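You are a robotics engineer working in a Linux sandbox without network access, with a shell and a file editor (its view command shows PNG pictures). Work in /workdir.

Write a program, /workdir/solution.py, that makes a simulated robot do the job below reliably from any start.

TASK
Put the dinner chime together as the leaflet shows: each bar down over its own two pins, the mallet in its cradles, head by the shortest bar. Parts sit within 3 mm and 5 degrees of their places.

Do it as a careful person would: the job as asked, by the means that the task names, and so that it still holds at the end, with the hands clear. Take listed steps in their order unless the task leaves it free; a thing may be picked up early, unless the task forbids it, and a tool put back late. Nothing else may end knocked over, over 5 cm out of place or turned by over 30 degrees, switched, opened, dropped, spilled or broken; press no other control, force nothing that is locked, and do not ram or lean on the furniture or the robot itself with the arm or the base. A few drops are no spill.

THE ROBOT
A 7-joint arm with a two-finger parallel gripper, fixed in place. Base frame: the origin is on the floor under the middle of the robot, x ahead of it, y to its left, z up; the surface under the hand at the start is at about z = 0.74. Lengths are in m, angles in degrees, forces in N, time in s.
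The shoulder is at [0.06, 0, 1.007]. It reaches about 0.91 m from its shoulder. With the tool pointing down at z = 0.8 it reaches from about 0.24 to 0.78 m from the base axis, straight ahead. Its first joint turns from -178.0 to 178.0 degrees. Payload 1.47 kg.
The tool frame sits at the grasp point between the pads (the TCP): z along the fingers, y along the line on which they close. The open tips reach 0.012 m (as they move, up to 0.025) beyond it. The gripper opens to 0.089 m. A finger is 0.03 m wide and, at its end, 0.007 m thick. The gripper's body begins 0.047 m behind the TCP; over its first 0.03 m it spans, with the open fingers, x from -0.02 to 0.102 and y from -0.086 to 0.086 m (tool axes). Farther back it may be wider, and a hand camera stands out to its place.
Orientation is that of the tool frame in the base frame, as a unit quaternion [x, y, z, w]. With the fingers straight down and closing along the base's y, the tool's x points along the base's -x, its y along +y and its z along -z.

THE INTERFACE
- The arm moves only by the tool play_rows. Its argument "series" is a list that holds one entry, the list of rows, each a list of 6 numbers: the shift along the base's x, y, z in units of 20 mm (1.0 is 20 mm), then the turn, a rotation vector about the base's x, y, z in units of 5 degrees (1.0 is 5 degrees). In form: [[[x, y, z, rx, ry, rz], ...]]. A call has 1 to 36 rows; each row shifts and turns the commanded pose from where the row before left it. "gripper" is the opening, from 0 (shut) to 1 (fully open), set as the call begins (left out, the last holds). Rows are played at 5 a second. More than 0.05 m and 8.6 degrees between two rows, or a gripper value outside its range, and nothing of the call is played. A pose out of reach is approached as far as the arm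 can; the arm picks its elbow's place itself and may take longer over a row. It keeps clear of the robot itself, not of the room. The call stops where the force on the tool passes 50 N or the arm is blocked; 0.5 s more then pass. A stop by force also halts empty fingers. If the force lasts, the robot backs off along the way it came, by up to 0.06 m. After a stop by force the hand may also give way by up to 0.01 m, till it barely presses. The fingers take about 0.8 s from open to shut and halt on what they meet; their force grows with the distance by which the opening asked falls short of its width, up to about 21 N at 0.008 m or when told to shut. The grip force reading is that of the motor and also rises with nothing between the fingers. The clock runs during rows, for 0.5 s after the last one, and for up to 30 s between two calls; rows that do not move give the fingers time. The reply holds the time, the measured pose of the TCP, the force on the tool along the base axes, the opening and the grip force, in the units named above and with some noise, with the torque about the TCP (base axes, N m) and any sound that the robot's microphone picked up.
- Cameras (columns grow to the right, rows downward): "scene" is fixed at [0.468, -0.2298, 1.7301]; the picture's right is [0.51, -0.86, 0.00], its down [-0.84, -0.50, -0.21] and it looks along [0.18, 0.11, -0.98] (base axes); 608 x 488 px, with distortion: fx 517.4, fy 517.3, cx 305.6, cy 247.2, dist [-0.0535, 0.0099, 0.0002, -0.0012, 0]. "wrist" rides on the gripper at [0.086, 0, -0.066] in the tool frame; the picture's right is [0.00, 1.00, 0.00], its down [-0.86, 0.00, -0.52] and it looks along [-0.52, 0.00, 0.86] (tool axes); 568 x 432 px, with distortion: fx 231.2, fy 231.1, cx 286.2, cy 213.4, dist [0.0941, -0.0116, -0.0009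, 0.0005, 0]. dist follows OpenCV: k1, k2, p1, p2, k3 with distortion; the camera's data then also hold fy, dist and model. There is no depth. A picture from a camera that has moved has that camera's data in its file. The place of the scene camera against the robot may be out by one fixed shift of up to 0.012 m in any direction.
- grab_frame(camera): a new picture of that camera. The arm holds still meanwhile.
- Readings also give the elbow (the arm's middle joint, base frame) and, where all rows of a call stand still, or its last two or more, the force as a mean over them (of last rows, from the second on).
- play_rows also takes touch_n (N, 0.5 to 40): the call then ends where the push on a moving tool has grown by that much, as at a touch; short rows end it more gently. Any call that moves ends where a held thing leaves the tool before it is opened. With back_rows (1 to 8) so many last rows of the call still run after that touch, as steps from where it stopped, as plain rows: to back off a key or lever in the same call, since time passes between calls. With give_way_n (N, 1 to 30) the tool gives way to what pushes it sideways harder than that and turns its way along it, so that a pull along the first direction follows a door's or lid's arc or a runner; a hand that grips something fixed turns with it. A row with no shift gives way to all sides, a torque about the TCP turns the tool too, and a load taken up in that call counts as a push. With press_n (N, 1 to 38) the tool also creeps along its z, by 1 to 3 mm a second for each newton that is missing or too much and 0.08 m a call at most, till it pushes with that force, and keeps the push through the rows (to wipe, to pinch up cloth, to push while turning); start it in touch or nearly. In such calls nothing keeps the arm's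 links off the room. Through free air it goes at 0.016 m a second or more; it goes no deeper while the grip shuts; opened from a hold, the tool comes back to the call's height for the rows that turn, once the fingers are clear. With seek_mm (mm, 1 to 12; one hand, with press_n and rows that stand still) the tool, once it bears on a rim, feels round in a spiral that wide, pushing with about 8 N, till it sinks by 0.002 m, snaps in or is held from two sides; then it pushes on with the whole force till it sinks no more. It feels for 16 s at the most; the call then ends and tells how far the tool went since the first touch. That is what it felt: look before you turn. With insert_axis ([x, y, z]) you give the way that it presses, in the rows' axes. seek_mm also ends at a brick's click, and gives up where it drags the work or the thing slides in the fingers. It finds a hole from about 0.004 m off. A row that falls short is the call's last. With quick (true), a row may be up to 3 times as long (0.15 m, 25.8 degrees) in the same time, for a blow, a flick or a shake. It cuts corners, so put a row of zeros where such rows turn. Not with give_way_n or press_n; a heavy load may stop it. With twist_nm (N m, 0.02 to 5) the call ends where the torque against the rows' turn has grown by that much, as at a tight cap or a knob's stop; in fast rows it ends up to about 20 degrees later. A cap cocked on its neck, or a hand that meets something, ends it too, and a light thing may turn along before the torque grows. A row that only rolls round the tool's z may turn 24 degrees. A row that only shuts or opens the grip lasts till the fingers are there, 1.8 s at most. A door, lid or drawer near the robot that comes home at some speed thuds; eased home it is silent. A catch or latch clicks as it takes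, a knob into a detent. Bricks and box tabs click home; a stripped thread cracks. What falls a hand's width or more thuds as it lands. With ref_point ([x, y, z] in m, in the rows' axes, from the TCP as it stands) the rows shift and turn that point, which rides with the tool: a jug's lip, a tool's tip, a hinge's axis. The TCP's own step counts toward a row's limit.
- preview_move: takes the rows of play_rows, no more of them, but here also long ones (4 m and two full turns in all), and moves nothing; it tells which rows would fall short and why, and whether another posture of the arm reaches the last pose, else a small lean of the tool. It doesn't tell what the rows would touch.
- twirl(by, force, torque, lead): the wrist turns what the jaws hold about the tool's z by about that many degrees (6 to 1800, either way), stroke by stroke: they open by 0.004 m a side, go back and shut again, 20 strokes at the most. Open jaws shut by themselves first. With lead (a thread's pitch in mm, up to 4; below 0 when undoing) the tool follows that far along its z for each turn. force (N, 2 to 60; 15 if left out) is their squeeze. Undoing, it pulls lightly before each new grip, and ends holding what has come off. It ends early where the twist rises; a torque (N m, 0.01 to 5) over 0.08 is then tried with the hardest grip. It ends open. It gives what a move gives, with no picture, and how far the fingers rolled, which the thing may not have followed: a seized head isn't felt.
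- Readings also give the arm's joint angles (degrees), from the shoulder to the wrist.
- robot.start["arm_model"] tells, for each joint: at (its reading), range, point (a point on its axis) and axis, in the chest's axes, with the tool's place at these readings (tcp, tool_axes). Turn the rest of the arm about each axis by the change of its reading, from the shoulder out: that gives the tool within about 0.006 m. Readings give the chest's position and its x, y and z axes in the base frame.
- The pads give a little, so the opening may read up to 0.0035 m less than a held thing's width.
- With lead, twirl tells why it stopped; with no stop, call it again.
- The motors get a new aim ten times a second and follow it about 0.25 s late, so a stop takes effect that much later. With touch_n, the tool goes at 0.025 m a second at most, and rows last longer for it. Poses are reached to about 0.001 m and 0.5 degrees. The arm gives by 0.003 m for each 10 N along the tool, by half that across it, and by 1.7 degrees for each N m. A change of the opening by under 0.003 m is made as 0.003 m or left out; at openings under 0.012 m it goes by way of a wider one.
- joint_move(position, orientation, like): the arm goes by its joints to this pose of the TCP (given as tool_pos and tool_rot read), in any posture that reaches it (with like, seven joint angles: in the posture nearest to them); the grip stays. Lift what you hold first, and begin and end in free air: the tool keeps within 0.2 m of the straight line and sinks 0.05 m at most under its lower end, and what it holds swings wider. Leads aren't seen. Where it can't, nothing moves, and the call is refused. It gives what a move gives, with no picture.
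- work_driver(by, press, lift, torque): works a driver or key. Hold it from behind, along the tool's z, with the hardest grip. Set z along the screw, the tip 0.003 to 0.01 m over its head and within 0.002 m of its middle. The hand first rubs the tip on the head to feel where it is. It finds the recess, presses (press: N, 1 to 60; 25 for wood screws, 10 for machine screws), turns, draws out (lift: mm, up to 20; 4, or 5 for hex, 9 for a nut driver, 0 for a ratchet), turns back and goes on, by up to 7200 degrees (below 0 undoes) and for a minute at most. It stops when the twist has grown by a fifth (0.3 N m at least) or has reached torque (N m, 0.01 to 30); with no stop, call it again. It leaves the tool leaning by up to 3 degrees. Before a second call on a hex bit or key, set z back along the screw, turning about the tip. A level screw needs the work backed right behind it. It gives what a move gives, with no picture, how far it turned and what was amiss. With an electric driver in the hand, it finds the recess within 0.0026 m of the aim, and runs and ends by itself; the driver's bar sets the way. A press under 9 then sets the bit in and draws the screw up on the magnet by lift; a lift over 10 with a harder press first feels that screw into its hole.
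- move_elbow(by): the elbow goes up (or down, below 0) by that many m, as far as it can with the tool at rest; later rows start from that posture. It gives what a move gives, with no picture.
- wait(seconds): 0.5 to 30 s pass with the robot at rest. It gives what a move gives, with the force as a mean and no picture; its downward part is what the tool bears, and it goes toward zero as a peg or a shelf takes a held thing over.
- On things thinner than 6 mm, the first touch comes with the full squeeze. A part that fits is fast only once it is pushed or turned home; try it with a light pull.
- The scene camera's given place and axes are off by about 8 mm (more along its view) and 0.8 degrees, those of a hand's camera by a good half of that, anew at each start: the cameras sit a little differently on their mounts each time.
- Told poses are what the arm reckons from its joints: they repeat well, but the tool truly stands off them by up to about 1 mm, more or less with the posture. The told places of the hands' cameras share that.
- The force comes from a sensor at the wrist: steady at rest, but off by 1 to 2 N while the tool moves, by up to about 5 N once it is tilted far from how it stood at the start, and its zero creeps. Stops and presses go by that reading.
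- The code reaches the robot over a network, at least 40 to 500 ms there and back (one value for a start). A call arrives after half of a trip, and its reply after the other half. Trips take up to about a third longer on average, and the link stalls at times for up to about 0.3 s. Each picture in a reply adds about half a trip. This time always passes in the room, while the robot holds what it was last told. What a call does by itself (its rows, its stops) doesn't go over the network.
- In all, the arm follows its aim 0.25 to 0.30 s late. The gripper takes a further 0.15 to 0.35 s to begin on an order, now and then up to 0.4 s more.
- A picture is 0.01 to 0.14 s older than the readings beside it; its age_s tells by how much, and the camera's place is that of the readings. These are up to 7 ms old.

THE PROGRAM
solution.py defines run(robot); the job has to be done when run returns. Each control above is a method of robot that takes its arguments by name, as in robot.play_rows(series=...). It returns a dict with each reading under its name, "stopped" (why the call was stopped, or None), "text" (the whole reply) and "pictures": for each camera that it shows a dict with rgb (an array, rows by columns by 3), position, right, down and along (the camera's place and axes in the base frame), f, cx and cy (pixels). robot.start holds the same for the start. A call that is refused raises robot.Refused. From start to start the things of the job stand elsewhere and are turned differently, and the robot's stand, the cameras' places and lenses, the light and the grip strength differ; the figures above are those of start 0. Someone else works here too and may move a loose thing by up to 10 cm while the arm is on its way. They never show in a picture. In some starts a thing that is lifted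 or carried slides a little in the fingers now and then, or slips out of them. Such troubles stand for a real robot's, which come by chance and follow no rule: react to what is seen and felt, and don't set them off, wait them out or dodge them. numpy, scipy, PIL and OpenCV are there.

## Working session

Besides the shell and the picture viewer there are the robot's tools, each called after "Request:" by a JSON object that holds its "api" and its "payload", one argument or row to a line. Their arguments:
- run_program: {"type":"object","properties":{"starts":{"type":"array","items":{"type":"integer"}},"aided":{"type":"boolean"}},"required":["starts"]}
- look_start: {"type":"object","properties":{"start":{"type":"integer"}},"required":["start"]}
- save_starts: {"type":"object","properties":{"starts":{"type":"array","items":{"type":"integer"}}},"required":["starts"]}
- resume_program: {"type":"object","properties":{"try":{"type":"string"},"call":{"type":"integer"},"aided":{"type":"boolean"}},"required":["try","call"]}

Start 0 reads:
time_s: 0.0
tool_pos: [0.379, -0.3673, 1.0413]
tool_rot: [0.0, 1.0, 0.0, 0.0]
ft_force: [0.0, 0.0, 0.0]
torque: [0.0, 0.0, 0.0]
opening: 0.0887
grip_force: 0.0
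joint angles: [-48.6, 1.4, -0.5, 103.1, 0.0, 75.5, 131.0]
elbow: [0.0989, -0.045, 1.299]
chest position: [0.0, 0.0001, 1.007]
chest axes: [[1.0, 0.0, 0.0], [0.0, 1.0, 0.0], [0.0, 0.0, 1.0]]
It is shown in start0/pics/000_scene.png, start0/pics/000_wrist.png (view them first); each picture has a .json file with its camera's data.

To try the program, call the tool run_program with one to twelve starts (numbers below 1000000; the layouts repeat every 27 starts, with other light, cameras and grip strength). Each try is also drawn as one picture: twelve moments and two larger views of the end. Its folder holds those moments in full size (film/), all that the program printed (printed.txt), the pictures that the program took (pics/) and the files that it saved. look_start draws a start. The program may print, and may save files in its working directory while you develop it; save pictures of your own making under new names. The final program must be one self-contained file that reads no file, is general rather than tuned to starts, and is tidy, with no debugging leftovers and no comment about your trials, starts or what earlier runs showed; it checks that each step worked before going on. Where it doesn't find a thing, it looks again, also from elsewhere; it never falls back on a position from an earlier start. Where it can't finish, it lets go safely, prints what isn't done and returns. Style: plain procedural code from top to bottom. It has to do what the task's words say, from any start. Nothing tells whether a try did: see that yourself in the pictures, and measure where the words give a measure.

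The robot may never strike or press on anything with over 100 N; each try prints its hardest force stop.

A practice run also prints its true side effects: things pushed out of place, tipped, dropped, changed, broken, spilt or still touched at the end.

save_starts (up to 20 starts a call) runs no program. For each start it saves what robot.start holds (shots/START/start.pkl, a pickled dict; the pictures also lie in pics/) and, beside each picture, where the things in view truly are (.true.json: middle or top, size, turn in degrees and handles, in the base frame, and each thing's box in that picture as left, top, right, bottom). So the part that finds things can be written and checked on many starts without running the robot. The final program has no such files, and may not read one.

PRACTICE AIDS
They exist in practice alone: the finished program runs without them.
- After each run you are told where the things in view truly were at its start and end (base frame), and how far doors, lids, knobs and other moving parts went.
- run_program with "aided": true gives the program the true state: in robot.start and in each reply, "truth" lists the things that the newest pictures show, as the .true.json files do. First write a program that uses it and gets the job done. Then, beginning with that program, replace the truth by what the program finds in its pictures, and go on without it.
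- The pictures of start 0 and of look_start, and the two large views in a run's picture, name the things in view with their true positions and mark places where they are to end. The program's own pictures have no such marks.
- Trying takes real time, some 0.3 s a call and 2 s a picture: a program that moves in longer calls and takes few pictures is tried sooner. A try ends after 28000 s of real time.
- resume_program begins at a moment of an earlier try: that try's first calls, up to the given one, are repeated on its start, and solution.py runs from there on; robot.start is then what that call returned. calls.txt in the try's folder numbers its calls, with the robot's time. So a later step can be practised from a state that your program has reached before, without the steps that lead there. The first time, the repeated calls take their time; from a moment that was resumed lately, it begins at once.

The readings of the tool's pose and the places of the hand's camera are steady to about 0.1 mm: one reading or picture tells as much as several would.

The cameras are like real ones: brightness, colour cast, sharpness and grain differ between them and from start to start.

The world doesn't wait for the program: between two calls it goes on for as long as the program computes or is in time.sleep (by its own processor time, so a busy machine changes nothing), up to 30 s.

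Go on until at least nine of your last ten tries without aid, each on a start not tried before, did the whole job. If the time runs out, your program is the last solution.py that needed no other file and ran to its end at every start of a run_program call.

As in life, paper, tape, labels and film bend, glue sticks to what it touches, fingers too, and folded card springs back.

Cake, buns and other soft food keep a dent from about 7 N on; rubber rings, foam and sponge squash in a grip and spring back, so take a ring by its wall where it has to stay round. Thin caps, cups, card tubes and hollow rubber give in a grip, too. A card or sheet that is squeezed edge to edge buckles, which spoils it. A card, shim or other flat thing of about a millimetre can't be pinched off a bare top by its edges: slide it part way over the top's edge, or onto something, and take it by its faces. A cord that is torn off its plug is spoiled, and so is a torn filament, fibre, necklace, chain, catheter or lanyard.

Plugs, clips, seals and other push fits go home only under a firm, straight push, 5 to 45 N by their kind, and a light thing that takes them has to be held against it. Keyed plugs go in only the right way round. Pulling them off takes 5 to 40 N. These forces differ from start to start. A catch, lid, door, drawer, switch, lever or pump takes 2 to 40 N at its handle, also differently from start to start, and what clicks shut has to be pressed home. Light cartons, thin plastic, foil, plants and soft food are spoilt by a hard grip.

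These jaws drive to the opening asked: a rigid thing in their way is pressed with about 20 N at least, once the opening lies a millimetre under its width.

```bash
cd /workdir; ls -laR . | head -50; cat start0/pics/*.json; nproc; free -g; python3 -c "import cv2,scipy,numpy;print(cv2.__version__,scipy.__version__,numpy.__version__)"
```

```text
.:
total 16
drwxr-xr-x  4 agent agent 4096 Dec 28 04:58 .
drwxr-xr-x 22 root  root  4096 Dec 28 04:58 ..
drwxr-xr-x  2 agent agent 4096 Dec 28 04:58 pics
drwxr-xr-x  3 agent agent 4096 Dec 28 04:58 start0

./pics:
total 8
drwxr-xr-x 2 agent agent 4096 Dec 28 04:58 .
drwxr-xr-x 4 agent agent 4096 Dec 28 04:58 ..

./start0:
total 12
drwxr-xr-x 3 agent agent 4096 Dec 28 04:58 .
drwxr-xr-x 4 agent agent 4096 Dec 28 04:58 ..
drwxr-xr-x 2 agent agent 4096 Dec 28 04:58 pics

./start0/pics:
total 636
drwxr-xr-x 2 agent agent   4096 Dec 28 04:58 .
drwxr-xr-x 3 agent agent   4096 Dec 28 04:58 ..
-rw-r--r-- 1 agent agent    275 Jan  1  1970 000_scene.json
-rw-r--r-- 1 agent agent 366975 Jan  1  1970 000_scene.png
-rw-r--r-- 1 agent agent    277 Jan  1  1970 000_wrist.json
-rw-r--r-- 1 agent agent 264935 Jan  1  1970 000_wrist.png
{"position": [0.468, -0.2298, 1.7301], "right": [0.5095, -0.8605, 0.0], "down": [-0.8414, -0.4982, -0.2092], "along": [0.18, 0.1066, -0.9779], "f": 517.4, "cx": 305.6, "cy": 247.2, "fy": 517.3, "dist": [-0.0535, 0.0099, 0.0002, -0.0012, 0], "model": "radial", "age_s": 0.081}{"position": [0.2925, -0.3674, 1.1079], "right": [-0.0009, 1.0, -0.0008], "down": [0.8561, 0.0011, 0.5167], "along": [0.5167, -0.0001, -0.8561], "f": 231.2, "cx": 286.2, "cy": 213.4, "fy": 231.1, "dist": [0.0941, -0.0116, -0.0009, 0.0005, 0], "model": "radial", "age_s": 0.027}2
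               total        used        free      shared  buff/cache   available
Mem:               3           0           3           0           0           3
Swap:              0           0           0
4.12.0 1.16.1 2.3.5
```

View /workdir/start0/pics/000_scene.png

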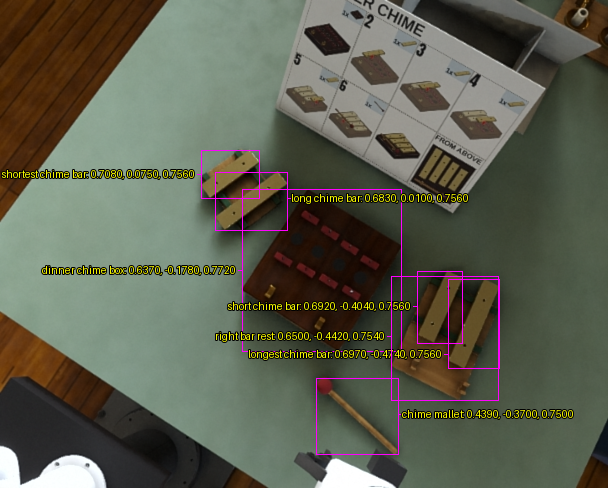

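View /workdir/start0/pics/000_wrist.png

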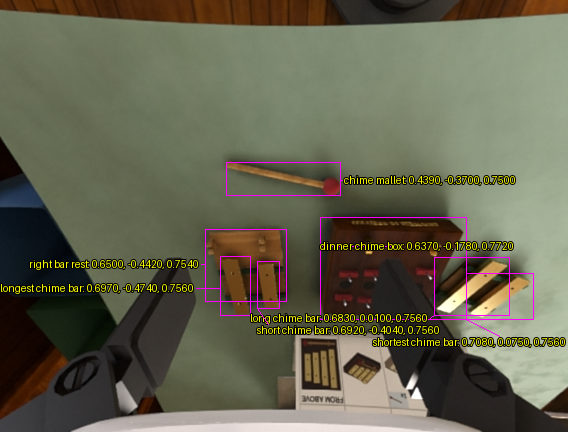

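Request:
{"api": "save_starts", "payload": {
  "starts": [0,1,2,3,4,5,6,7,8,9,10,11,12,13,14,15,16,17,18,19]
}}

```text
shots/0: start.pkl, pics/000_scene.true.json, pics/000_wrist.true.json
shots/1: start.pkl, pics/000_scene.true.json, pics/000_wrist.true.json
shots/2: start.pkl, pics/000_scene.true.json, pics/000_wrist.true.json
shots/3: start.pkl, pics/000_scene.true.json, pics/000_wrist.true.json
shots/4: start.pkl, pics/000_scene.true.json, pics/000_wrist.true.json
shots/5: start.pkl, pics/000_scene.true.json, pics/000_wrist.true.json
shots/6: start.pkl, pics/000_scene.true.json, pics/000_wrist.true.json
shots/7: start.pkl, pics/000_scene.true.json, pics/000_wrist.true.json
shots/8: start.pkl, pics/000_scene.true.json, pics/000_wrist.true.json
shots/9: start.pkl, pics/000_scene.true.json, pics/000_wrist.true.json
shots/10: start.pkl, pics/000_scene.true.json, pics/000_wrist.true.json
shots/11: start.pkl, pics/000_scene.true.json, pics/000_wrist.true.json
shots/12: start.pkl, pics/000_scene.true.json, pics/000_wrist.true.json
shots/13: start.pkl, pics/000_scene.true.json, pics/000_wrist.true.json
shots/14: start.pkl, pics/000_scene.true.json, pics/000_wrist.true.json
shots/15: start.pkl, pics/000_scene.true.json, pics/000_wrist.true.json
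shots/16: start.pkl, pics/000_scene.true.json, pics/000_wrist.true.json
shots/17: start.pkl, pics/000_scene.true.json, pics/000_wrist.true.json
shots/18: start.pkl, pics/000_scene.true.json, pics/000_wrist.true.json
shots/19: start.pkl, pics/000_scene.true.json, pics/000_wrist.true.json
```

```bash
cd /workdir; ls -R shots | head -30; cat shots/0/pics/*scene*.true.json; python3 -c "
import pickle
d=pickle.load(open('shots/0/start.pkl','rb'))
for k,v in d.items():
    if k=='pictures':
        for c,p in v.items(): print(c,{a:(b if a!='rgb' else b.shape) for a,b in p.items()})
    else: print(k,v)
"
```

```text
shots:
0
1
10
11
12
13
14
15
16
17
18
19
2
3
4
5
6
7
8
9

shots/0:
pics
start.pkl

shots/0/pics:
000_scene.json
000_scene.png
000_scene.true.json
{"time_s": 0.0, "things": [{"name": "dinner chime box", "centre": [0.637, -0.178, 0.772], "size": [0.21, 0.23, 0.065], "yaw": -91.0, "tilt": 0, "foot_top_z": [0.74, 0.805], "box": [242, 189, 401, 351]}, {"name": "longest chime bar", "centre": [0.697, -0.474, 0.756], "size": [0.032, 0.17, 0.009], "yaw": -86.0, "tilt": 0, "foot_top_z": [0.752, 0.761], "box": [448, 279, 499, 368]}, {"name": "long chime bar", "centre": [0.683, 0.01, 0.756], "size": [0.032, 0.152, 0.009], "yaw": -111.0, "tilt": 0, "foot_top_z": [0.752, 0.761], "box": [215, 172, 287, 230]}, {"name": "short chime bar", "centre": [0.692, -0.404, 0.756], "size": [0.032, 0.135, 0.009], "yaw": -86.0, "tilt": 0, "foot_top_z": [0.752, 0.761], "box": [417, 271, 462, 343]}, {"name": "shortest chime bar", "centre": [0.708, 0.075, 0.756], "size": [0.032, 0.12, 0.009], "yaw": -111.0, "tilt": 0, "foot_top_z": [0.752, 0.761], "box": [201, 150, 259, 198]}, {"name": "chime mallet", "centre": [0.439, -0.37, 0.75], "size": [0.19, 0.029, 0.029], "yaw": 79.0, "tilt": 9, "foot_top_z":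 [0.728, 0.771], "box": [316, 378, 398, 454]}, {"name": "right bar rest", "centre": [0.65, -0.442, 0.754], "size": [0.14, 0.19, 0.028], "yaw": -86.0, "tilt": 0, "foot_top_z": [0.74, 0.768], "box": [391, 276, 498, 400]}]}stopped None
text time_s: 0.0
tool_pos: [0.379, -0.3673, 1.0413]
tool_rot: [0.0, 1.0, 0.0, 0.0]
ft_force: [0.0, 0.0, 0.0]
torque: [0.0, 0.0, 0.0]
opening: 0.0887
grip_force: 0.0
joint angles: [-48.6, 1.4, -0.5, 103.1, 0.0, 75.5, 131.0]
elbow: [0.0989, -0.045, 1.299]
chest position: [0.0, 0.0001, 1.007]
chest axes: [[1.0, 0.0, 0.0], [0.0, 1.0, 0.0], [0.0, 0.0, 1.0]]
time_s 0.0
tool_pos [0.379, -0.3673, 1.0413]
tool_rot [0.0, 1.0, 0.0, 0.0]
ft_force [0.0, 0.0, 0.0]
torque [0.0, 0.0, 0.0]
opening 0.0887
grip_force 0.0
joint angles [-48.6, 1.4, -0.5, 103.1, 0.0, 75.5, 131.0]
elbow [0.0989, -0.045, 1.299]
chest position [0.0, 0.0001, 1.007]
chest axes [[1.0, 0.0, 0.0], [0.0, 1.0, 0.0], [0.0, 0.0, 1.0]]
scene {'position': array([ 0.468 , -0.2298,  1.7301]), 'right': array([ 0.5095, -0.8605,  0.    ]), 'down': array([-0.8414, -0.4982, -0.2092]), 'along': array([ 0.18  ,  0.1066, -0.9779]), 'f': 517.4, 'cx': 305.6, 'cy': 247.2, 'fy': 517.3, 'dist': array([-0.0535,  0.0099,  0.0002, -0.0012,  0.    ]), 'model': 'radial', 'age_s': 0.081, 'rgb': (488, 608, 3)}
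wrist {'position': array([ 0.2925, -0.3674,  1.1079]), 'right': array([-9.e-04,  1.e+00, -8.e-04]), 'down': array([0.8561, 0.0011, 0.5167]), 'along': array([ 5.167e-01, -1.000e-04, -8.561e-01]), 'f': 231.2, 'cx': 286.2, 'cy': 213.4, 'fy': 231.1, 'dist': array([ 0.0941, -0.0116, -0.0009,  0.0005,  0.    ]), 'model': 'radial', 'age_s': 0.027, 'rgb': (432, 568, 3)}
arm_model {'at': [-48.57, 1.36, -0.46, 103.09, 0.01, 75.54, 130.97], 'range': [[-175.0, 175.0], [-116.0, 118.0], [-175.0, 175.0], [-3.0, 181.0], [-175.0, 175.0], [-95.0, 178.0], [-175.0, 175.0]], 'point': [[0.06, 0.0, 0.0], [0.06, 0.0, 0.0], [0.0646, -0.0052, 0.2929], [0.099, -0.0448, 0.2917], [0.3292, -0.3099, 0.2812], [0.3292, -0.3099, 0.2812], [0.379, -0.3673, 0.1842]], 'axis': [[0.0, 0.0, 1.0], [0.7498, 0.6617, 0.0], [0.0157, -0.0178, 0.9997], [0.755, 0.6557, -0.0002], [0.6349, -0.7311, -0.2496], [0.755, 0.6557, -0.0001], [0.0, -0.0002, -1.0]], 'slides': [False, False, False, False, False, False, False], 'tcp': [0.379, -0.3673, 0.0344], 'tool_axes': [[-1.0, 0.0, 0.0], [0.0, 1.0, -0.0002], [0.0, -0.0002, -1.0]]}
```

Request:
{"api": "save_starts", "payload": {
  "starts": [20,21,22,23,24,25,26,27,28,29,30,31,32,33,34,35,36,37,38,39]
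}}

```text
shots/20: start.pkl, pics/000_scene.true.json, pics/000_wrist.true.json
shots/21: start.pkl, pics/000_scene.true.json, pics/000_wrist.true.json
shots/22: start.pkl, pics/000_scene.true.json, pics/000_wrist.true.json
shots/23: start.pkl, pics/000_scene.true.json, pics/000_wrist.true.json
shots/24: start.pkl, pics/000_scene.true.json, pics/000_wrist.true.json
shots/25: start.pkl, pics/000_scene.true.json, pics/000_wrist.true.json
shots/26: start.pkl, pics/000_scene.true.json, pics/000_wrist.true.json
shots/27: start.pkl, pics/000_scene.true.json, pics/000_wrist.true.json
shots/28: start.pkl, pics/000_scene.true.json, pics/000_wrist.true.json
shots/29: start.pkl, pics/000_scene.true.json, pics/000_wrist.true.json
shots/30: start.pkl, pics/000_scene.true.json, pics/000_wrist.true.json
shots/31: start.pkl, pics/000_scene.true.json, pics/000_wrist.true.json
shots/32: start.pkl, pics/000_scene.true.json, pics/000_wrist.true.json
shots/33: start.pkl, pics/000_scene.true.json, pics/000_wrist.true.json
shots/34: start.pkl, pics/000_scene.true.json, pics/000_wrist.true.json
shots/35: start.pkl, pics/000_scene.true.json, pics/000_wrist.true.json
shots/36: start.pkl, pics/000_scene.true.json, pics/000_wrist.true.json
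shots/37: start.pkl, pics/000_scene.true.json, pics/000_wrist.true.json
shots/38: start.pkl, pics/000_scene.true.json, pics/000_wrist.true.json
shots/39: start.pkl, pics/000_scene.true.json, pics/000_wrist.true.json
```

```bash
cd /workdir; mkdir -p dev; cat > dev/sheet.py <<'E'
import pickle,sys,cv2,numpy as np,json
def load(s): return pickle.load(open(f'/workdir/shots/{s}/start.pkl','rb'))
for k in range(0,27,9):
    ims=[]
    for s in range(k,k+9):
        im=load(s)['pictures']['scene']['rgb'].copy()
        im=cv2.resize(im,(608,488))
        cv2.putText(im,str(s),(10,30),0,1,(255,255,0),2)
        ims.append(im)
    sh=np.vstack([np.hstack(ims[i:i+3]) for i in (0,3,6)])
    cv2.imwrite(f'/workdir/dev/sheet{k}.png',sh[...,::-1])
for s in range(27):
    d=load(s)
    print(s,d['tool_pos'],d['tool_rot'],d['chest position'],d['pictures']['scene']['position'],d['pictures']['scene']['rgb'].shape,d['pictures']['wrist']['rgb'].shape,d['pictures']['wrist']['f'])
    for t in json.load(open(f'/workdir/shots/{s}/pics/000_scene.true.json'))['things']:
        print('    ',t['name'],t['centre'],t['size'],t['yaw'],t['tilt'],t['foot_top_z'])
E
python3 dev/sheet.py
```

```text
0 [0.379, -0.3673, 1.0413] [0.0, 1.0, 0.0, 0.0] [0.0, 0.0001, 1.007] [ 0.468  -0.2298  1.7301] (488, 608, 3) (432, 568, 3) 231.2
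     dinner chime box [0.637, -0.178, 0.772] [0.21, 0.23, 0.065] -91.0 0 [0.74, 0.805]
     longest chime bar [0.697, -0.474, 0.756] [0.032, 0.17, 0.009] -86.0 0 [0.752, 0.761]
     long chime bar [0.683, 0.01, 0.756] [0.032, 0.152, 0.009] -111.0 0 [0.752, 0.761]
     short chime bar [0.692, -0.404, 0.756] [0.032, 0.135, 0.009] -86.0 0 [0.752, 0.761]
     shortest chime bar [0.708, 0.075, 0.756] [0.032, 0.12, 0.009] -111.0 0 [0.752, 0.761]
     chime mallet [0.439, -0.37, 0.75] [0.19, 0.029, 0.029] 79.0 9 [0.728, 0.771]
     right bar rest [0.65, -0.442, 0.754] [0.14, 0.19, 0.028] -86.0 0 [0.74, 0.768]
1 [0.2705, -0.2832, 1.0007] [0.0, 1.0, 0.0, 0.0] [-0.0, -0.0001, 1.0071] [ 0.2707 -0.3564  1.6934] (488, 608, 3) (432, 568, 3) 231.2
     dinner chime box [0.602, -0.194, 0.772] [0.21, 0.23, 0.065] -93.0 0 [0.74, 0.805]
     longest chime bar [0.632, -0.468, 0.756] [0.032, 0.17, 0.009] -101.0 0 [0.752, 0.761]
     long chime bar [0.667, 0.01, 0.756] [0.032, 0.152, 0.009] -95.0 0 [0.752, 0.761]
     short chime bar [0.645, -0.4, 0.756] [0.032, 0.135, 0.009] -101.0 0 [0.752, 0.761]
     shortest chime bar [0.673, 0.08, 0.756] [0.032, 0.12, 0.009] -95.0 0 [0.752, 0.761]
     chime mallet [0.373, -0.378, 0.75] [0.19, 0.029, 0.029] 73.0 9 [0.728, 0.771]
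     right bar rest [0.594, -0.426, 0.754] [0.14, 0.19, 0.028] -101.0 0 [0.74, 0.768]
2 [0.4159, -0.2842, 1.0989] [0.0, 1.0, 0.0, 0.0] [0.0, -0.0001, 1.0069] [ 0.4717 -0.487   1.6698] (488, 608, 3) (432, 568, 3) 231.2
     dinner chime box [0.715, -0.226, 0.772] [0.21, 0.23, 0.065] -88.0 0 [0.74, 0.805]
     longest chime bar [0.683, -0.494, 0.756] [0.032, 0.17, 0.009] -98.0 0 [0.752, 0.761]
     long chime bar [0.654, -0.045, 0.756] [0.032, 0.152, 0.009] -100.0 0 [0.752, 0.761]
     short chime bar [0.693, -0.424, 0.756] [0.032, 0.135, 0.009] -98.0 0 [0.752, 0.761]
     shortest chime bar [0.666, 0.024, 0.756] [0.032, 0.12, 0.009] -100.0 0 [0.752, 0.761]
     chime mallet [0.568, -0.461, 0.763] [0.19, 0.029, 0.029] -98.0 5 [0.747, 0.779]
3 [0.3906, 0.0296, 1.0742] [0.0, 1.0, 0.0, 0.0] [-0.0001, -0.0, 1.007] [ 0.4477 -0.3387  1.7247] (488, 608, 3) (432, 568, 3) 231.2
     dinner chime box [0.651, -0.229, 0.772] [0.21, 0.23, 0.065] -79.0 0 [0.74, 0.805]
     longest chime bar [0.627, -0.524, 0.756] [0.032, 0.17, 0.009] -112.0 0 [0.752, 0.761]
     long chime bar [0.636, -0.037, 0.756] [0.032, 0.152, 0.009] -80.0 0 [0.752, 0.761]
     short chime bar [0.653, -0.459, 0.756] [0.032, 0.135, 0.009] -112.0 0 [0.752, 0.761]
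     shortest chime bar [0.624, 0.032, 0.756] [0.032, 0.12, 0.009] -80.0 0 [0.752, 0.761]
     chime mallet [0.523, -0.465, 0.763] [0.19, 0.029, 0.029] -112.0 5 [0.747, 0.779]
     left bar rest [0.63, -0.002, 0.746] [0.14, 0.1, 0.012] -80.0 0 [0.74, 0.752]
4 [0.3636, -0.0993, 1.0871] [0.0, 1.0, 0.004, 0.001] [-0.0001, 0.0001, 1.0069] [ 0.3577 -0.1583  1.7056] (488, 608, 3) (432, 568, 3) 231.2
     dinner chime box [0.603, -0.185, 0.772] [0.21, 0.23, 0.065] -85.0 0 [0.74, 0.805]
     longest chime bar [0.702, -0.429, 0.756] [0.032, 0.17, 0.009] -85.0 0 [0.752, 0.761]
     long chime bar [0.602, 0.035, 0.756] [0.032, 0.152, 0.009] -119.0 0 [0.752, 0.761]
     short chime bar [0.696, -0.36, 0.756] [0.032, 0.135, 0.009] -85.0 0 [0.752, 0.761]
     shortest chime bar [0.635, 0.097, 0.756] [0.032, 0.12, 0.009] -119.0 0 [0.752, 0.761]
     chime mallet [0.583, -0.425, 0.763] [0.19, 0.029, 0.029] -85.0 5 [0.747, 0.779]
5 [0.3932, 0.2445, 1.0717] [0.0, 1.0, 0.0, 0.001] [-0.0, -0.0002, 1.0072] [ 0.3316 -0.0675  1.7818] (488, 608, 3) (432, 568, 3) 231.2
     dinner chime box [0.497, -0.173, 0.772] [0.21, 0.23, 0.065] 177.0 0 [0.74, 0.805]
     longest chime bar [0.7, -0.462, 0.756] [0.032, 0.17, 0.009] -82.0 0 [0.752, 0.761]
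     long chime bar [0.652, 0.026, 0.756] [0.032, 0.152, 0.009] -115.0 0 [0.752, 0.761]
     short chime bar [0.69, -0.393, 0.756] [0.032, 0.135, 0.009] -82.0 0 [0.752, 0.761]
     shortest chime bar [0.682, 0.09, 0.756] [0.032, 0.12, 0.009] -115.0 0 [0.752, 0.761]
     chime mallet [0.581, -0.464, 0.763] [0.19, 0.029, 0.029] -82.0 5 [0.747, 0.779]
6 [0.3781, -0.36, 1.0365] [0.0, 1.0, 0.0, 0.0] [-0.0001, -0.0, 1.0069] [ 0.354  -0.3419  1.7259] (488, 608, 3) (432, 568, 3) 231.2
     dinner chime box [0.53, -0.321, 0.772] [0.21, 0.23, 0.065] -90.0 0 [0.74, 0.805]
     longest chime bar [0.624, -0.598, 0.756] [0.032, 0.17, 0.009] -107.0 0 [0.752, 0.761]
     long chime bar [0.499, -0.143, 0.756] [0.032, 0.152, 0.009] -99.0 0 [0.752, 0.761]
     short chime bar [0.645, -0.531, 0.756] [0.032, 0.135, 0.009] -107.0 0 [0.752, 0.761]
     shortest chime bar [0.51, -0.073, 0.756] [0.032, 0.12, 0.009] -99.0 0 [0.752, 0.761]
     chime mallet [0.358, -0.553, 0.75] [0.19, 0.029, 0.029] 97.0 9 [0.728, 0.771]
     left bar rest [0.505, -0.108, 0.746] [0.14, 0.1, 0.012] -99.0 0 [0.74, 0.752]
     right bar rest [0.592, -0.551, 0.754] [0.14, 0.19, 0.028] -107.0 0 [0.74, 0.768]
7 [0.3525, -0.2982, 1.0062] [0.0, 1.0, 0.0, 0.0] [-0.0001, 0.0001, 1.0073] [ 0.3082 -0.0785  1.6673] (488, 608, 3) (432, 568, 3) 231.2
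     dinner chime box [0.656, -0.131, 0.772] [0.21, 0.23, 0.065] -86.0 0 [0.74, 0.805]
     longest chime bar [0.755, -0.392, 0.756] [0.032, 0.17, 0.009] -72.0 0 [0.752, 0.761]
     long chime bar [0.699, 0.045, 0.756] [0.032, 0.152, 0.009] -73.0 0 [0.752, 0.761]
     short chime bar [0.733, -0.326, 0.756] [0.032, 0.135, 0.009] -72.0 0 [0.752, 0.761]
     shortest chime bar [0.678, 0.112, 0.756] [0.032, 0.12, 0.009] -73.0 0 [0.752, 0.761]
     chime mallet [0.445, -0.273, 0.75] [0.19, 0.029, 0.029] 127.0 9 [0.728, 0.771]
     right bar rest [0.701, -0.373, 0.754] [0.14, 0.19, 0.028] -72.0 0 [0.74, 0.768]
8 [0.4103, -0.3419, 1.0276] [0.0, 1.0, 0.0, 0.0] [-0.0, 0.0001, 1.007] [0.2703 0.0146 1.7081] (488, 608, 3) (432, 568, 3) 231.2
     dinner chime box [0.564, -0.171, 0.772] [0.21, 0.23, 0.065] -81.0 0 [0.74, 0.805]
     longest chime bar [0.577, -0.426, 0.756] [0.032, 0.17, 0.009] -92.0 0 [0.752, 0.761]
     long chime bar [0.653, 0.038, 0.756] [0.032, 0.152, 0.009] -126.0 0 [0.752, 0.761]
     short chime bar [0.58, -0.356, 0.756] [0.032, 0.135, 0.009] -92.0 0 [0.752, 0.761]
     shortest chime bar [0.695, 0.094, 0.756] [0.032, 0.12, 0.009] -126.0 0 [0.752, 0.761]
     chime mallet [0.46, -0.406, 0.763] [0.19, 0.029, 0.029] -92.0 5 [0.747, 0.779]
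     right bar rest [0.534, -0.39, 0.754] [0.14, 0.19, 0.028] -92.0 0 [0.74, 0.768]
9 [0.4136, 0.0441, 1.0674] [0.001, 1.0, 0.0, 0.0] [0.0002, -0.0001, 1.0071] [ 0.4173 -0.2383  1.7656] (488, 608, 3) (432, 568, 3) 231.2
     dinner chime box [0.657, -0.237, 0.772] [0.21, 0.23, 0.065] -92.0 0 [0.74, 0.805]
     longest chime bar [0.54, -0.491, 0.756] [0.032, 0.17, 0.009] -84.0 0 [0.752, 0.761]
     long chime bar [0.593, 0.001, 0.756] [0.032, 0.152, 0.009] -100.0 0 [0.752, 0.761]
     short chime bar [0.533, -0.422, 0.756] [0.032, 0.135, 0.009] -84.0 0 [0.752, 0.761]
     shortest chime bar [0.605, 0.07, 0.756] [0.032, 0.12, 0.009] -100.0 0 [0.752, 0.761]
     chime mallet [0.42, -0.488, 0.763] [0.19, 0.029, 0.029] -84.0 5 [0.747, 0.779]
     left bar rest [0.599, 0.035, 0.746] [0.14, 0.1, 0.012] -100.0 0 [0.74, 0.752]
10 [0.466, -0.2603, 1.0161] [0.001, 1.0, 0.0, 0.0] [-0.0002, 0.0001, 1.007] [ 0.3174 -0.2254  1.7471] (488, 608, 3) (432, 568, 3) 231.2
     dinner chime box [0.587, -0.182, 0.772] [0.21, 0.23, 0.065] -94.0 0 [0.74, 0.805]
     longest chime bar [0.608, -0.453, 0.756] [0.032, 0.17, 0.009] -66.0 0 [0.752, 0.761]
     long chime bar [0.649, 0.043, 0.756] [0.032, 0.152, 0.009] -58.0 0 [0.752, 0.761]
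     short chime bar [0.58, -0.389, 0.756] [0.032, 0.135, 0.009] -67.0 0 [0.752, 0.761]
     shortest chime bar [0.613, 0.103, 0.756] [0.032, 0.12, 0.009] -58.0 0 [0.752, 0.761]
     chime mallet [0.493, -0.486, 0.763] [0.19, 0.029, 0.029] -67.0 5 [0.747, 0.779]
     right bar rest [0.553, -0.439, 0.754] [0.14, 0.19, 0.028] -66.0 0 [0.74, 0.768]
     leaflet [0.876, -0.307, 0.873] [0.42, 0.193, 0.265] -102.0 0 [0.74, 1.005]
11 [0.3964, 0.147, 1.0506] [0.0, 1.0, 0.0, 0.0] [0.0002, -0.0, 1.0069] [ 0.2577 -0.4726  2.0807] (488, 608, 3) (432, 568, 3) 231.2
     dinner chime box [0.698, -0.171, 0.772] [0.21, 0.23, 0.065] 83.0 0 [0.74, 0.805]
     longest chime bar [0.718, -0.446, 0.756] [0.032, 0.17, 0.009] -79.0 0 [0.752, 0.761]
     long chime bar [0.664, 0.039, 0.756] [0.032, 0.152, 0.009] -111.0 0 [0.752, 0.761]
     short chime bar [0.704, -0.377, 0.756] [0.032, 0.135, 0.009] -79.0 0 [0.752, 0.761]
     shortest chime bar [0.689, 0.104, 0.756] [0.032, 0.12, 0.009] -111.0 0 [0.752, 0.761]
     chime mallet [0.442, -0.486, 0.75] [0.19, 0.029, 0.029] -105.0 9 [0.728, 0.771]
     left bar rest [0.676, 0.072, 0.746] [0.14, 0.1, 0.012] -111.0 0 [0.74, 0.752]
12 [0.4054, -0.2984, 0.9968] [0.0, 1.0, 0.0, 0.0] [0.0, 0.0, 1.0069] [ 0.3665 -0.3401  1.7391] (488, 608, 3) (432, 568, 3) 231.2
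     dinner chime box [0.569, -0.333, 0.772] [0.21, 0.23, 0.065] 90.0 0 [0.74, 0.805]
     longest chime bar [0.673, -0.609, 0.756] [0.032, 0.17, 0.009] -79.0 0 [0.752, 0.761]
     long chime bar [0.484, -0.165, 0.756] [0.032, 0.152, 0.009] -93.0 0 [0.752, 0.761]
     short chime bar [0.659, -0.54, 0.756] [0.032, 0.135, 0.009] -79.0 0 [0.752, 0.761]
     shortest chime bar [0.488, -0.096, 0.756] [0.032, 0.12, 0.009] -93.0 0 [0.752, 0.761]
     chime mallet [0.404, -0.603, 0.75] [0.19, 0.029, 0.029] 67.0 9 [0.728, 0.771]
     left bar rest [0.486, -0.13, 0.746] [0.14, 0.1, 0.012] -93.0 0 [0.74, 0.752]
     right bar rest [0.622, -0.583, 0.754] [0.14, 0.19, 0.028] -79.0 0 [0.74, 0.768]
13 [0.4758, 0.2426, 1.1038] [0.0, 1.0, 0.0, 0.0] [-0.0, -0.0001, 1.0071] [ 0.1104 -0.2365  2.0642] (488, 608, 3) (432, 568, 3) 231.2
     dinner chime box [0.662, -0.231, 0.772] [0.21, 0.23, 0.065] 0.0 0 [0.74, 0.805]
     longest chime bar [0.675, -0.478, 0.756] [0.032, 0.17, 0.009] -92.0 0 [0.752, 0.761]
     long chime bar [0.588, -0.049, 0.756] [0.032, 0.152, 0.009] -69.0 0 [0.752, 0.761]
     short chime bar [0.677, -0.408, 0.756] [0.032, 0.135, 0.009] -92.0 0 [0.752, 0.761]
     shortest chime bar [0.563, 0.017, 0.756] [0.032, 0.12, 0.009] -69.0 0 [0.752, 0.761]
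     chime mallet [0.557, -0.458, 0.763] [0.19, 0.029, 0.029] -92.0 5 [0.747, 0.779]
14 [0.4569, 0.2666, 1.0825] [0.001, 1.0, 0.0, 0.0] [-0.0001, -0.0, 1.0068] [ 0.2647 -0.7215  1.5175] (488, 608, 3) (432, 568, 3) 231.2
     dinner chime box [0.492, -0.166, 0.772] [0.21, 0.23, 0.065] 90.0 0 [0.74, 0.805]
     longest chime bar [0.67, -0.458, 0.756] [0.032, 0.17, 0.009] -114.0 0 [0.752, 0.761]
     long chime bar [0.709, -0.11, 0.756] [0.032, 0.152, 0.009] -83.0 0 [0.752, 0.761]
     short chime bar [0.699, -0.395, 0.756] [0.032, 0.135, 0.009] -114.0 0 [0.752, 0.761]
     shortest chime bar [0.7, -0.041, 0.756] [0.032, 0.12, 0.009] -83.0 0 [0.752, 0.761]
     chime mallet [0.368, -0.391, 0.75] [0.19, 0.029, 0.029] -66.0 9 [0.728, 0.771]
15 [0.4248, -0.1828, 1.0268] [0.0, 1.0, 0.0, -0.001] [0.0, -0.0, 1.007] [ 0.4113 -0.1881  1.7483] (488, 608, 3) (432, 568, 3) 231.2
     dinner chime box [0.612, -0.172, 0.772] [0.21, 0.23, 0.065] -95.0 0 [0.74, 0.805]
     longest chime bar [0.741, -0.465, 0.756] [0.032, 0.17, 0.009] -82.0 0 [0.752, 0.761]
     long chime bar [0.632, 0.034, 0.756] [0.032, 0.152, 0.009] -61.0 0 [0.752, 0.761]
     short chime bar [0.732, -0.396, 0.756] [0.032, 0.135, 0.009] -82.0 0 [0.752, 0.761]
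     shortest chime bar [0.598, 0.095, 0.756] [0.032, 0.12, 0.009] -61.0 0 [0.752, 0.761]
     chime mallet [0.377, -0.342, 0.75] [0.19, 0.029, 0.029] -32.0 9 [0.728, 0.771]
     left bar rest [0.615, 0.065, 0.746] [0.14, 0.1, 0.012] -61.0 0 [0.74, 0.752]
16 [0.234, -0.3664, 1.0037] [0.001, 1.0, 0.0, 0.0] [0.0001, 0.0001, 1.0068] [ 0.3355 -0.119   1.7529] (488, 608, 3) (432, 568, 3) 231.2
     dinner chime box [0.571, -0.233, 0.772] [0.21, 0.23, 0.065] 83.0 0 [0.74, 0.805]
     longest chime bar [0.661, -0.513, 0.756] [0.032, 0.17, 0.009] -105.0 0 [0.752, 0.761]
     long chime bar [0.563, -0.04, 0.756] [0.032, 0.152, 0.009] -125.0 0 [0.752, 0.761]
     short chime bar [0.68, -0.446, 0.756] [0.032, 0.135, 0.009] -105.0 0 [0.752, 0.761]
     shortest chime bar [0.603, 0.017, 0.756] [0.032, 0.12, 0.009] -125.0 0 [0.752, 0.761]
     chime mallet [0.551, -0.467, 0.763] [0.19, 0.029, 0.029] -105.0 5 [0.747, 0.779]
17 [0.4168, -0.2603, 1.0435] [-0.002, 1.0, -0.002, 0.0] [0.0001, -0.0002, 1.0072] [ 0.1715 -0.041   2.0604] (488, 608, 3) (432, 568, 3) 231.2
     dinner chime box [0.622, -0.268, 0.772] [0.21, 0.23, 0.065] -86.0 0 [0.74, 0.805]
     longest chime bar [0.71, -0.517, 0.756] [0.032, 0.17, 0.009] -93.0 0 [0.752, 0.761]
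     long chime bar [0.662, -0.09, 0.756] [0.032, 0.152, 0.009] -90.0 0 [0.752, 0.761]
     short chime bar [0.714, -0.448, 0.756] [0.032, 0.135, 0.009] -93.0 0 [0.752, 0.761]
     shortest chime bar [0.662, -0.02, 0.756] [0.032, 0.12, 0.009] -90.0 0 [0.752, 0.761]
     chime mallet [0.379, -0.604, 0.75] [0.19, 0.029, 0.029] 23.0 9 [0.728, 0.771]
     left bar rest [0.662, -0.055, 0.746] [0.14, 0.1, 0.012] -90.0 0 [0.74, 0.752]
     right bar rest [0.667, -0.48, 0.754] [0.14, 0.19, 0.028] -93.0 0 [0.74, 0.768]
18 [0.4062, -0.2817, 1.0609] [0.0, 1.0, 0.0, 0.0] [0.0, -0.0001, 1.0071] [ 0.4124 -0.1372  1.7411] (488, 608, 3) (432, 568, 3) 231.2
     dinner chime box [0.639, -0.242, 0.772] [0.21, 0.23, 0.065] -89.0 0 [0.74, 0.805]
     longest chime bar [0.655, -0.495, 0.756] [0.032, 0.17, 0.009] -83.0 0 [0.752, 0.761]
     long chime bar [0.477, -0.063, 0.756] [0.032, 0.152, 0.009] -104.0 0 [0.752, 0.761]
     short chime bar [0.647, -0.426, 0.756] [0.032, 0.135, 0.009] -83.0 0 [0.752, 0.761]
     shortest chime bar [0.493, 0.005, 0.756] [0.032, 0.12, 0.009] -104.0 0 [0.752, 0.761]
     chime mallet [0.441, -0.371, 0.75] [0.19, 0.029, 0.029] -108.0 9 [0.728, 0.771]
     left bar rest [0.485, -0.029, 0.746] [0.14, 0.1, 0.012] -104.0 0 [0.74, 0.752]
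     right bar rest [0.606, -0.466, 0.754] [0.14, 0.19, 0.028] -83.0 0 [0.74, 0.768]
19 [0.2883, -0.4289, 1.0416] [0.001, 1.0, 0.0, 0.0] [-0.0001, 0.0001, 1.0071] [ 0.3832 -0.458   1.7282] (488, 608, 3) (432, 568, 3) 231.2
     dinner chime box [0.575, -0.274, 0.772] [0.21, 0.23, 0.065] -84.0 0 [0.74, 0.805]
     longest chime bar [0.684, -0.541, 0.756] [0.032, 0.17, 0.009] -77.0 0 [0.752, 0.761]
     long chime bar [0.611, -0.052, 0.756] [0.032, 0.152, 0.009] -84.0 0 [0.752, 0.761]
     short chime bar [0.669, -0.473, 0.756] [0.032, 0.135, 0.009] -77.0 0 [0.752, 0.761]
     shortest chime bar [0.604, 0.018, 0.756] [0.032, 0.12, 0.009] -84.0 0 [0.752, 0.761]
     chime mallet [0.396, -0.491, 0.75] [0.19, 0.029, 0.029] -39.0 9 [0.728, 0.771]
20 [0.4564, 0.2767, 1.0185] [0.0, 1.0, 0.0, 0.0] [0.0002, -0.0, 1.0069] [ 0.1995 -0.2581  2.1067] (488, 608, 3) (432, 568, 3) 231.2
     dinner chime box [0.596, -0.181, 0.772] [0.21, 0.23, 0.065] 80.0 0 [0.74, 0.805]
     longest chime bar [0.623, -0.442, 0.756] [0.032, 0.17, 0.009] -74.0 0 [0.752, 0.761]
     long chime bar [0.705, 0.035, 0.756] [0.032, 0.152, 0.009] -65.0 0 [0.752, 0.761]
     short chime bar [0.603, -0.375, 0.756] [0.032, 0.135, 0.009] -74.0 0 [0.752, 0.761]
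     shortest chime bar [0.675, 0.098, 0.756] [0.032, 0.12, 0.009] -65.0 0 [0.752, 0.761]
     chime mallet [0.505, -0.461, 0.763] [0.19, 0.029, 0.029] -74.0 5 [0.747, 0.779]
     left bar rest [0.69, 0.067, 0.746] [0.14, 0.1, 0.012] -65.0 0 [0.74, 0.752]
21 [0.4451, -0.1251, 1.0526] [-0.001, 1.0, 0.0, 0.0] [-0.0002, -0.0001, 1.007] [ 0.4076 -0.2346  1.7738] (488, 608, 3) (432, 568, 3) 231.2
     dinner chime box [0.598, -0.215, 0.772] [0.21, 0.23, 0.065] -95.0 0 [0.74, 0.805]
     longest chime bar [0.724, -0.468, 0.756] [0.032, 0.17, 0.009] -62.0 0 [0.752, 0.761]
     long chime bar [0.636, -0.027, 0.756] [0.032, 0.152, 0.009] -55.0 0 [0.752, 0.761]
     short chime bar [0.691, -0.406, 0.756] [0.032, 0.135, 0.009] -62.0 0 [0.752, 0.761]
     shortest chime bar [0.596, 0.031, 0.756] [0.032, 0.12, 0.009] -55.0 0 [0.752, 0.761]
     chime mallet [0.317, -0.43, 0.75] [0.19, 0.029, 0.029] -15.0 9 [0.728, 0.771]
     left bar rest [0.616, 0.002, 0.746] [0.14, 0.1, 0.012] -55.0 0 [0.74, 0.752]
22 [0.3836, -0.3509, 1.0793] [0.0, 1.0, 0.0, 0.001] [0.0001, -0.0, 1.0069] [ 0.4771 -0.383   1.7759] (488, 608, 3) (432, 568, 3) 231.2
     dinner chime box [0.671, -0.265, 0.772] [0.21, 0.23, 0.065] -86.0 0 [0.74, 0.805]
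     longest chime bar [0.737, -0.545, 0.756] [0.032, 0.17, 0.009] -98.0 0 [0.752, 0.761]
     long chime bar [0.663, -0.082, 0.756] [0.032, 0.152, 0.009] -109.0 0 [0.752, 0.761]
     short chime bar [0.747, -0.476, 0.756] [0.032, 0.135, 0.009] -98.0 0 [0.752, 0.761]
     shortest chime bar [0.686, -0.016, 0.756] [0.032, 0.12, 0.009] -109.0 0 [0.752, 0.761]
     chime mallet [0.435, -0.519, 0.75] [0.19, 0.029, 0.029] -68.0 9 [0.728, 0.771]
23 [0.463, -0.0033, 1.0081] [0.0, 1.0, 0.0, 0.0] [0.0002, -0.0, 1.0068] [ 0.3115 -0.0836  2.0233] (488, 608, 3) (432, 568, 3) 231.2
     dinner chime box [0.65, -0.211, 0.772] [0.21, 0.23, 0.065] -91.0 0 [0.74, 0.805]
     longest chime bar [0.751, -0.476, 0.756] [0.032, 0.17, 0.009] -57.0 0 [0.752, 0.761]
     long chime bar [0.685, -0.04, 0.756] [0.032, 0.152, 0.009] -92.0 0 [0.752, 0.761]
     short chime bar [0.713, -0.417, 0.756] [0.032, 0.135, 0.009] -57.0 0 [0.752, 0.761]
     shortest chime bar [0.687, 0.03, 0.756] [0.032, 0.12, 0.009] -92.0 0 [0.752, 0.761]
     chime mallet [0.406, -0.326, 0.75] [0.19, 0.029, 0.029] -106.0 9 [0.728, 0.771]
     left bar rest [0.686, -0.005, 0.746] [0.14, 0.1, 0.012] -92.0 0 [0.74, 0.752]
24 [0.3986, 0.2346, 1.0811] [0.001, 1.0, 0.001, 0.001] [0.0002, 0.0002, 1.007] [ 0.2311 -0.244   1.8175] (488, 608, 3) (432, 568, 3) 231.2
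     dinner chime box [0.594, -0.183, 0.772] [0.21, 0.23, 0.065] 7.0 0 [0.74, 0.805]
     longest chime bar [0.64, -0.43, 0.756] [0.032, 0.17, 0.009] -90.0 0 [0.752, 0.761]
     long chime bar [0.502, 0.022, 0.756] [0.032, 0.152, 0.009] -75.0 0 [0.752, 0.761]
     short chime bar [0.64, -0.36, 0.756] [0.032, 0.135, 0.009] -90.0 0 [0.752, 0.761]
     shortest chime bar [0.484, 0.09, 0.756] [0.032, 0.12, 0.009] -75.0 0 [0.752, 0.761]
     chime mallet [0.586, -0.604, 0.75] [0.19, 0.029, 0.029] 118.0 9 [0.728, 0.771]
     left bar rest [0.493, 0.056, 0.746] [0.14, 0.1, 0.012] -75.0 0 [0.74, 0.752]
25 [0.3812, 0.2615, 1.0863] [0.0, 1.0, -0.001, 0.0] [-0.0, -0.0002, 1.0071] [0.2653 0.0556 1.7793] (488, 608, 3) (432, 568, 3) 231.2
     dinner chime box [0.604, -0.187, 0.772] [0.21, 0.23, 0.065] -83.0 0 [0.74, 0.805]
     longest chime bar [0.646, -0.469, 0.756] [0.032, 0.17, 0.009] -99.0 0 [0.752, 0.761]
     long chime bar [0.654, 0.046, 0.756] [0.032, 0.152, 0.009] -90.0 0 [0.752, 0.761]
     short chime bar [0.658, -0.399, 0.756] [0.032, 0.135, 0.009] -99.0 0 [0.752, 0.761]
     shortest chime bar [0.654, 0.116, 0.756] [0.032, 0.12, 0.009] -90.0 0 [0.752, 0.761]
     chime mallet [0.378, -0.434, 0.75] [0.19, 0.029, 0.029] 135.0 9 [0.728, 0.771]
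26 [0.351, 0.1193, 1.095] [0.0, 1.0, 0.0, 0.0] [0.0, 0.0001, 1.0069] [ 0.3617 -0.0051  1.752 ] (488, 608, 3) (432, 568, 3) 231.2
     dinner chime box [0.617, -0.172, 0.772] [0.21, 0.23, 0.065] -86.0 0 [0.74, 0.805]
     longest chime bar [0.642, -0.453, 0.756] [0.032, 0.17, 0.009] -52.0 0 [0.752, 0.761]
     long chime bar [0.68, 0.031, 0.756] [0.032, 0.152, 0.009] -65.0 0 [0.752, 0.761]
     short chime bar [0.599, -0.398, 0.756] [0.032, 0.135, 0.009] -52.0 0 [0.752, 0.761]
     shortest chime bar [0.65, 0.095, 0.756] [0.032, 0.12, 0.009] -65.0 0 [0.752, 0.761]
     chime mallet [0.54, -0.514, 0.763] [0.19, 0.029, 0.029] -52.0 5 [0.747, 0.779]
```

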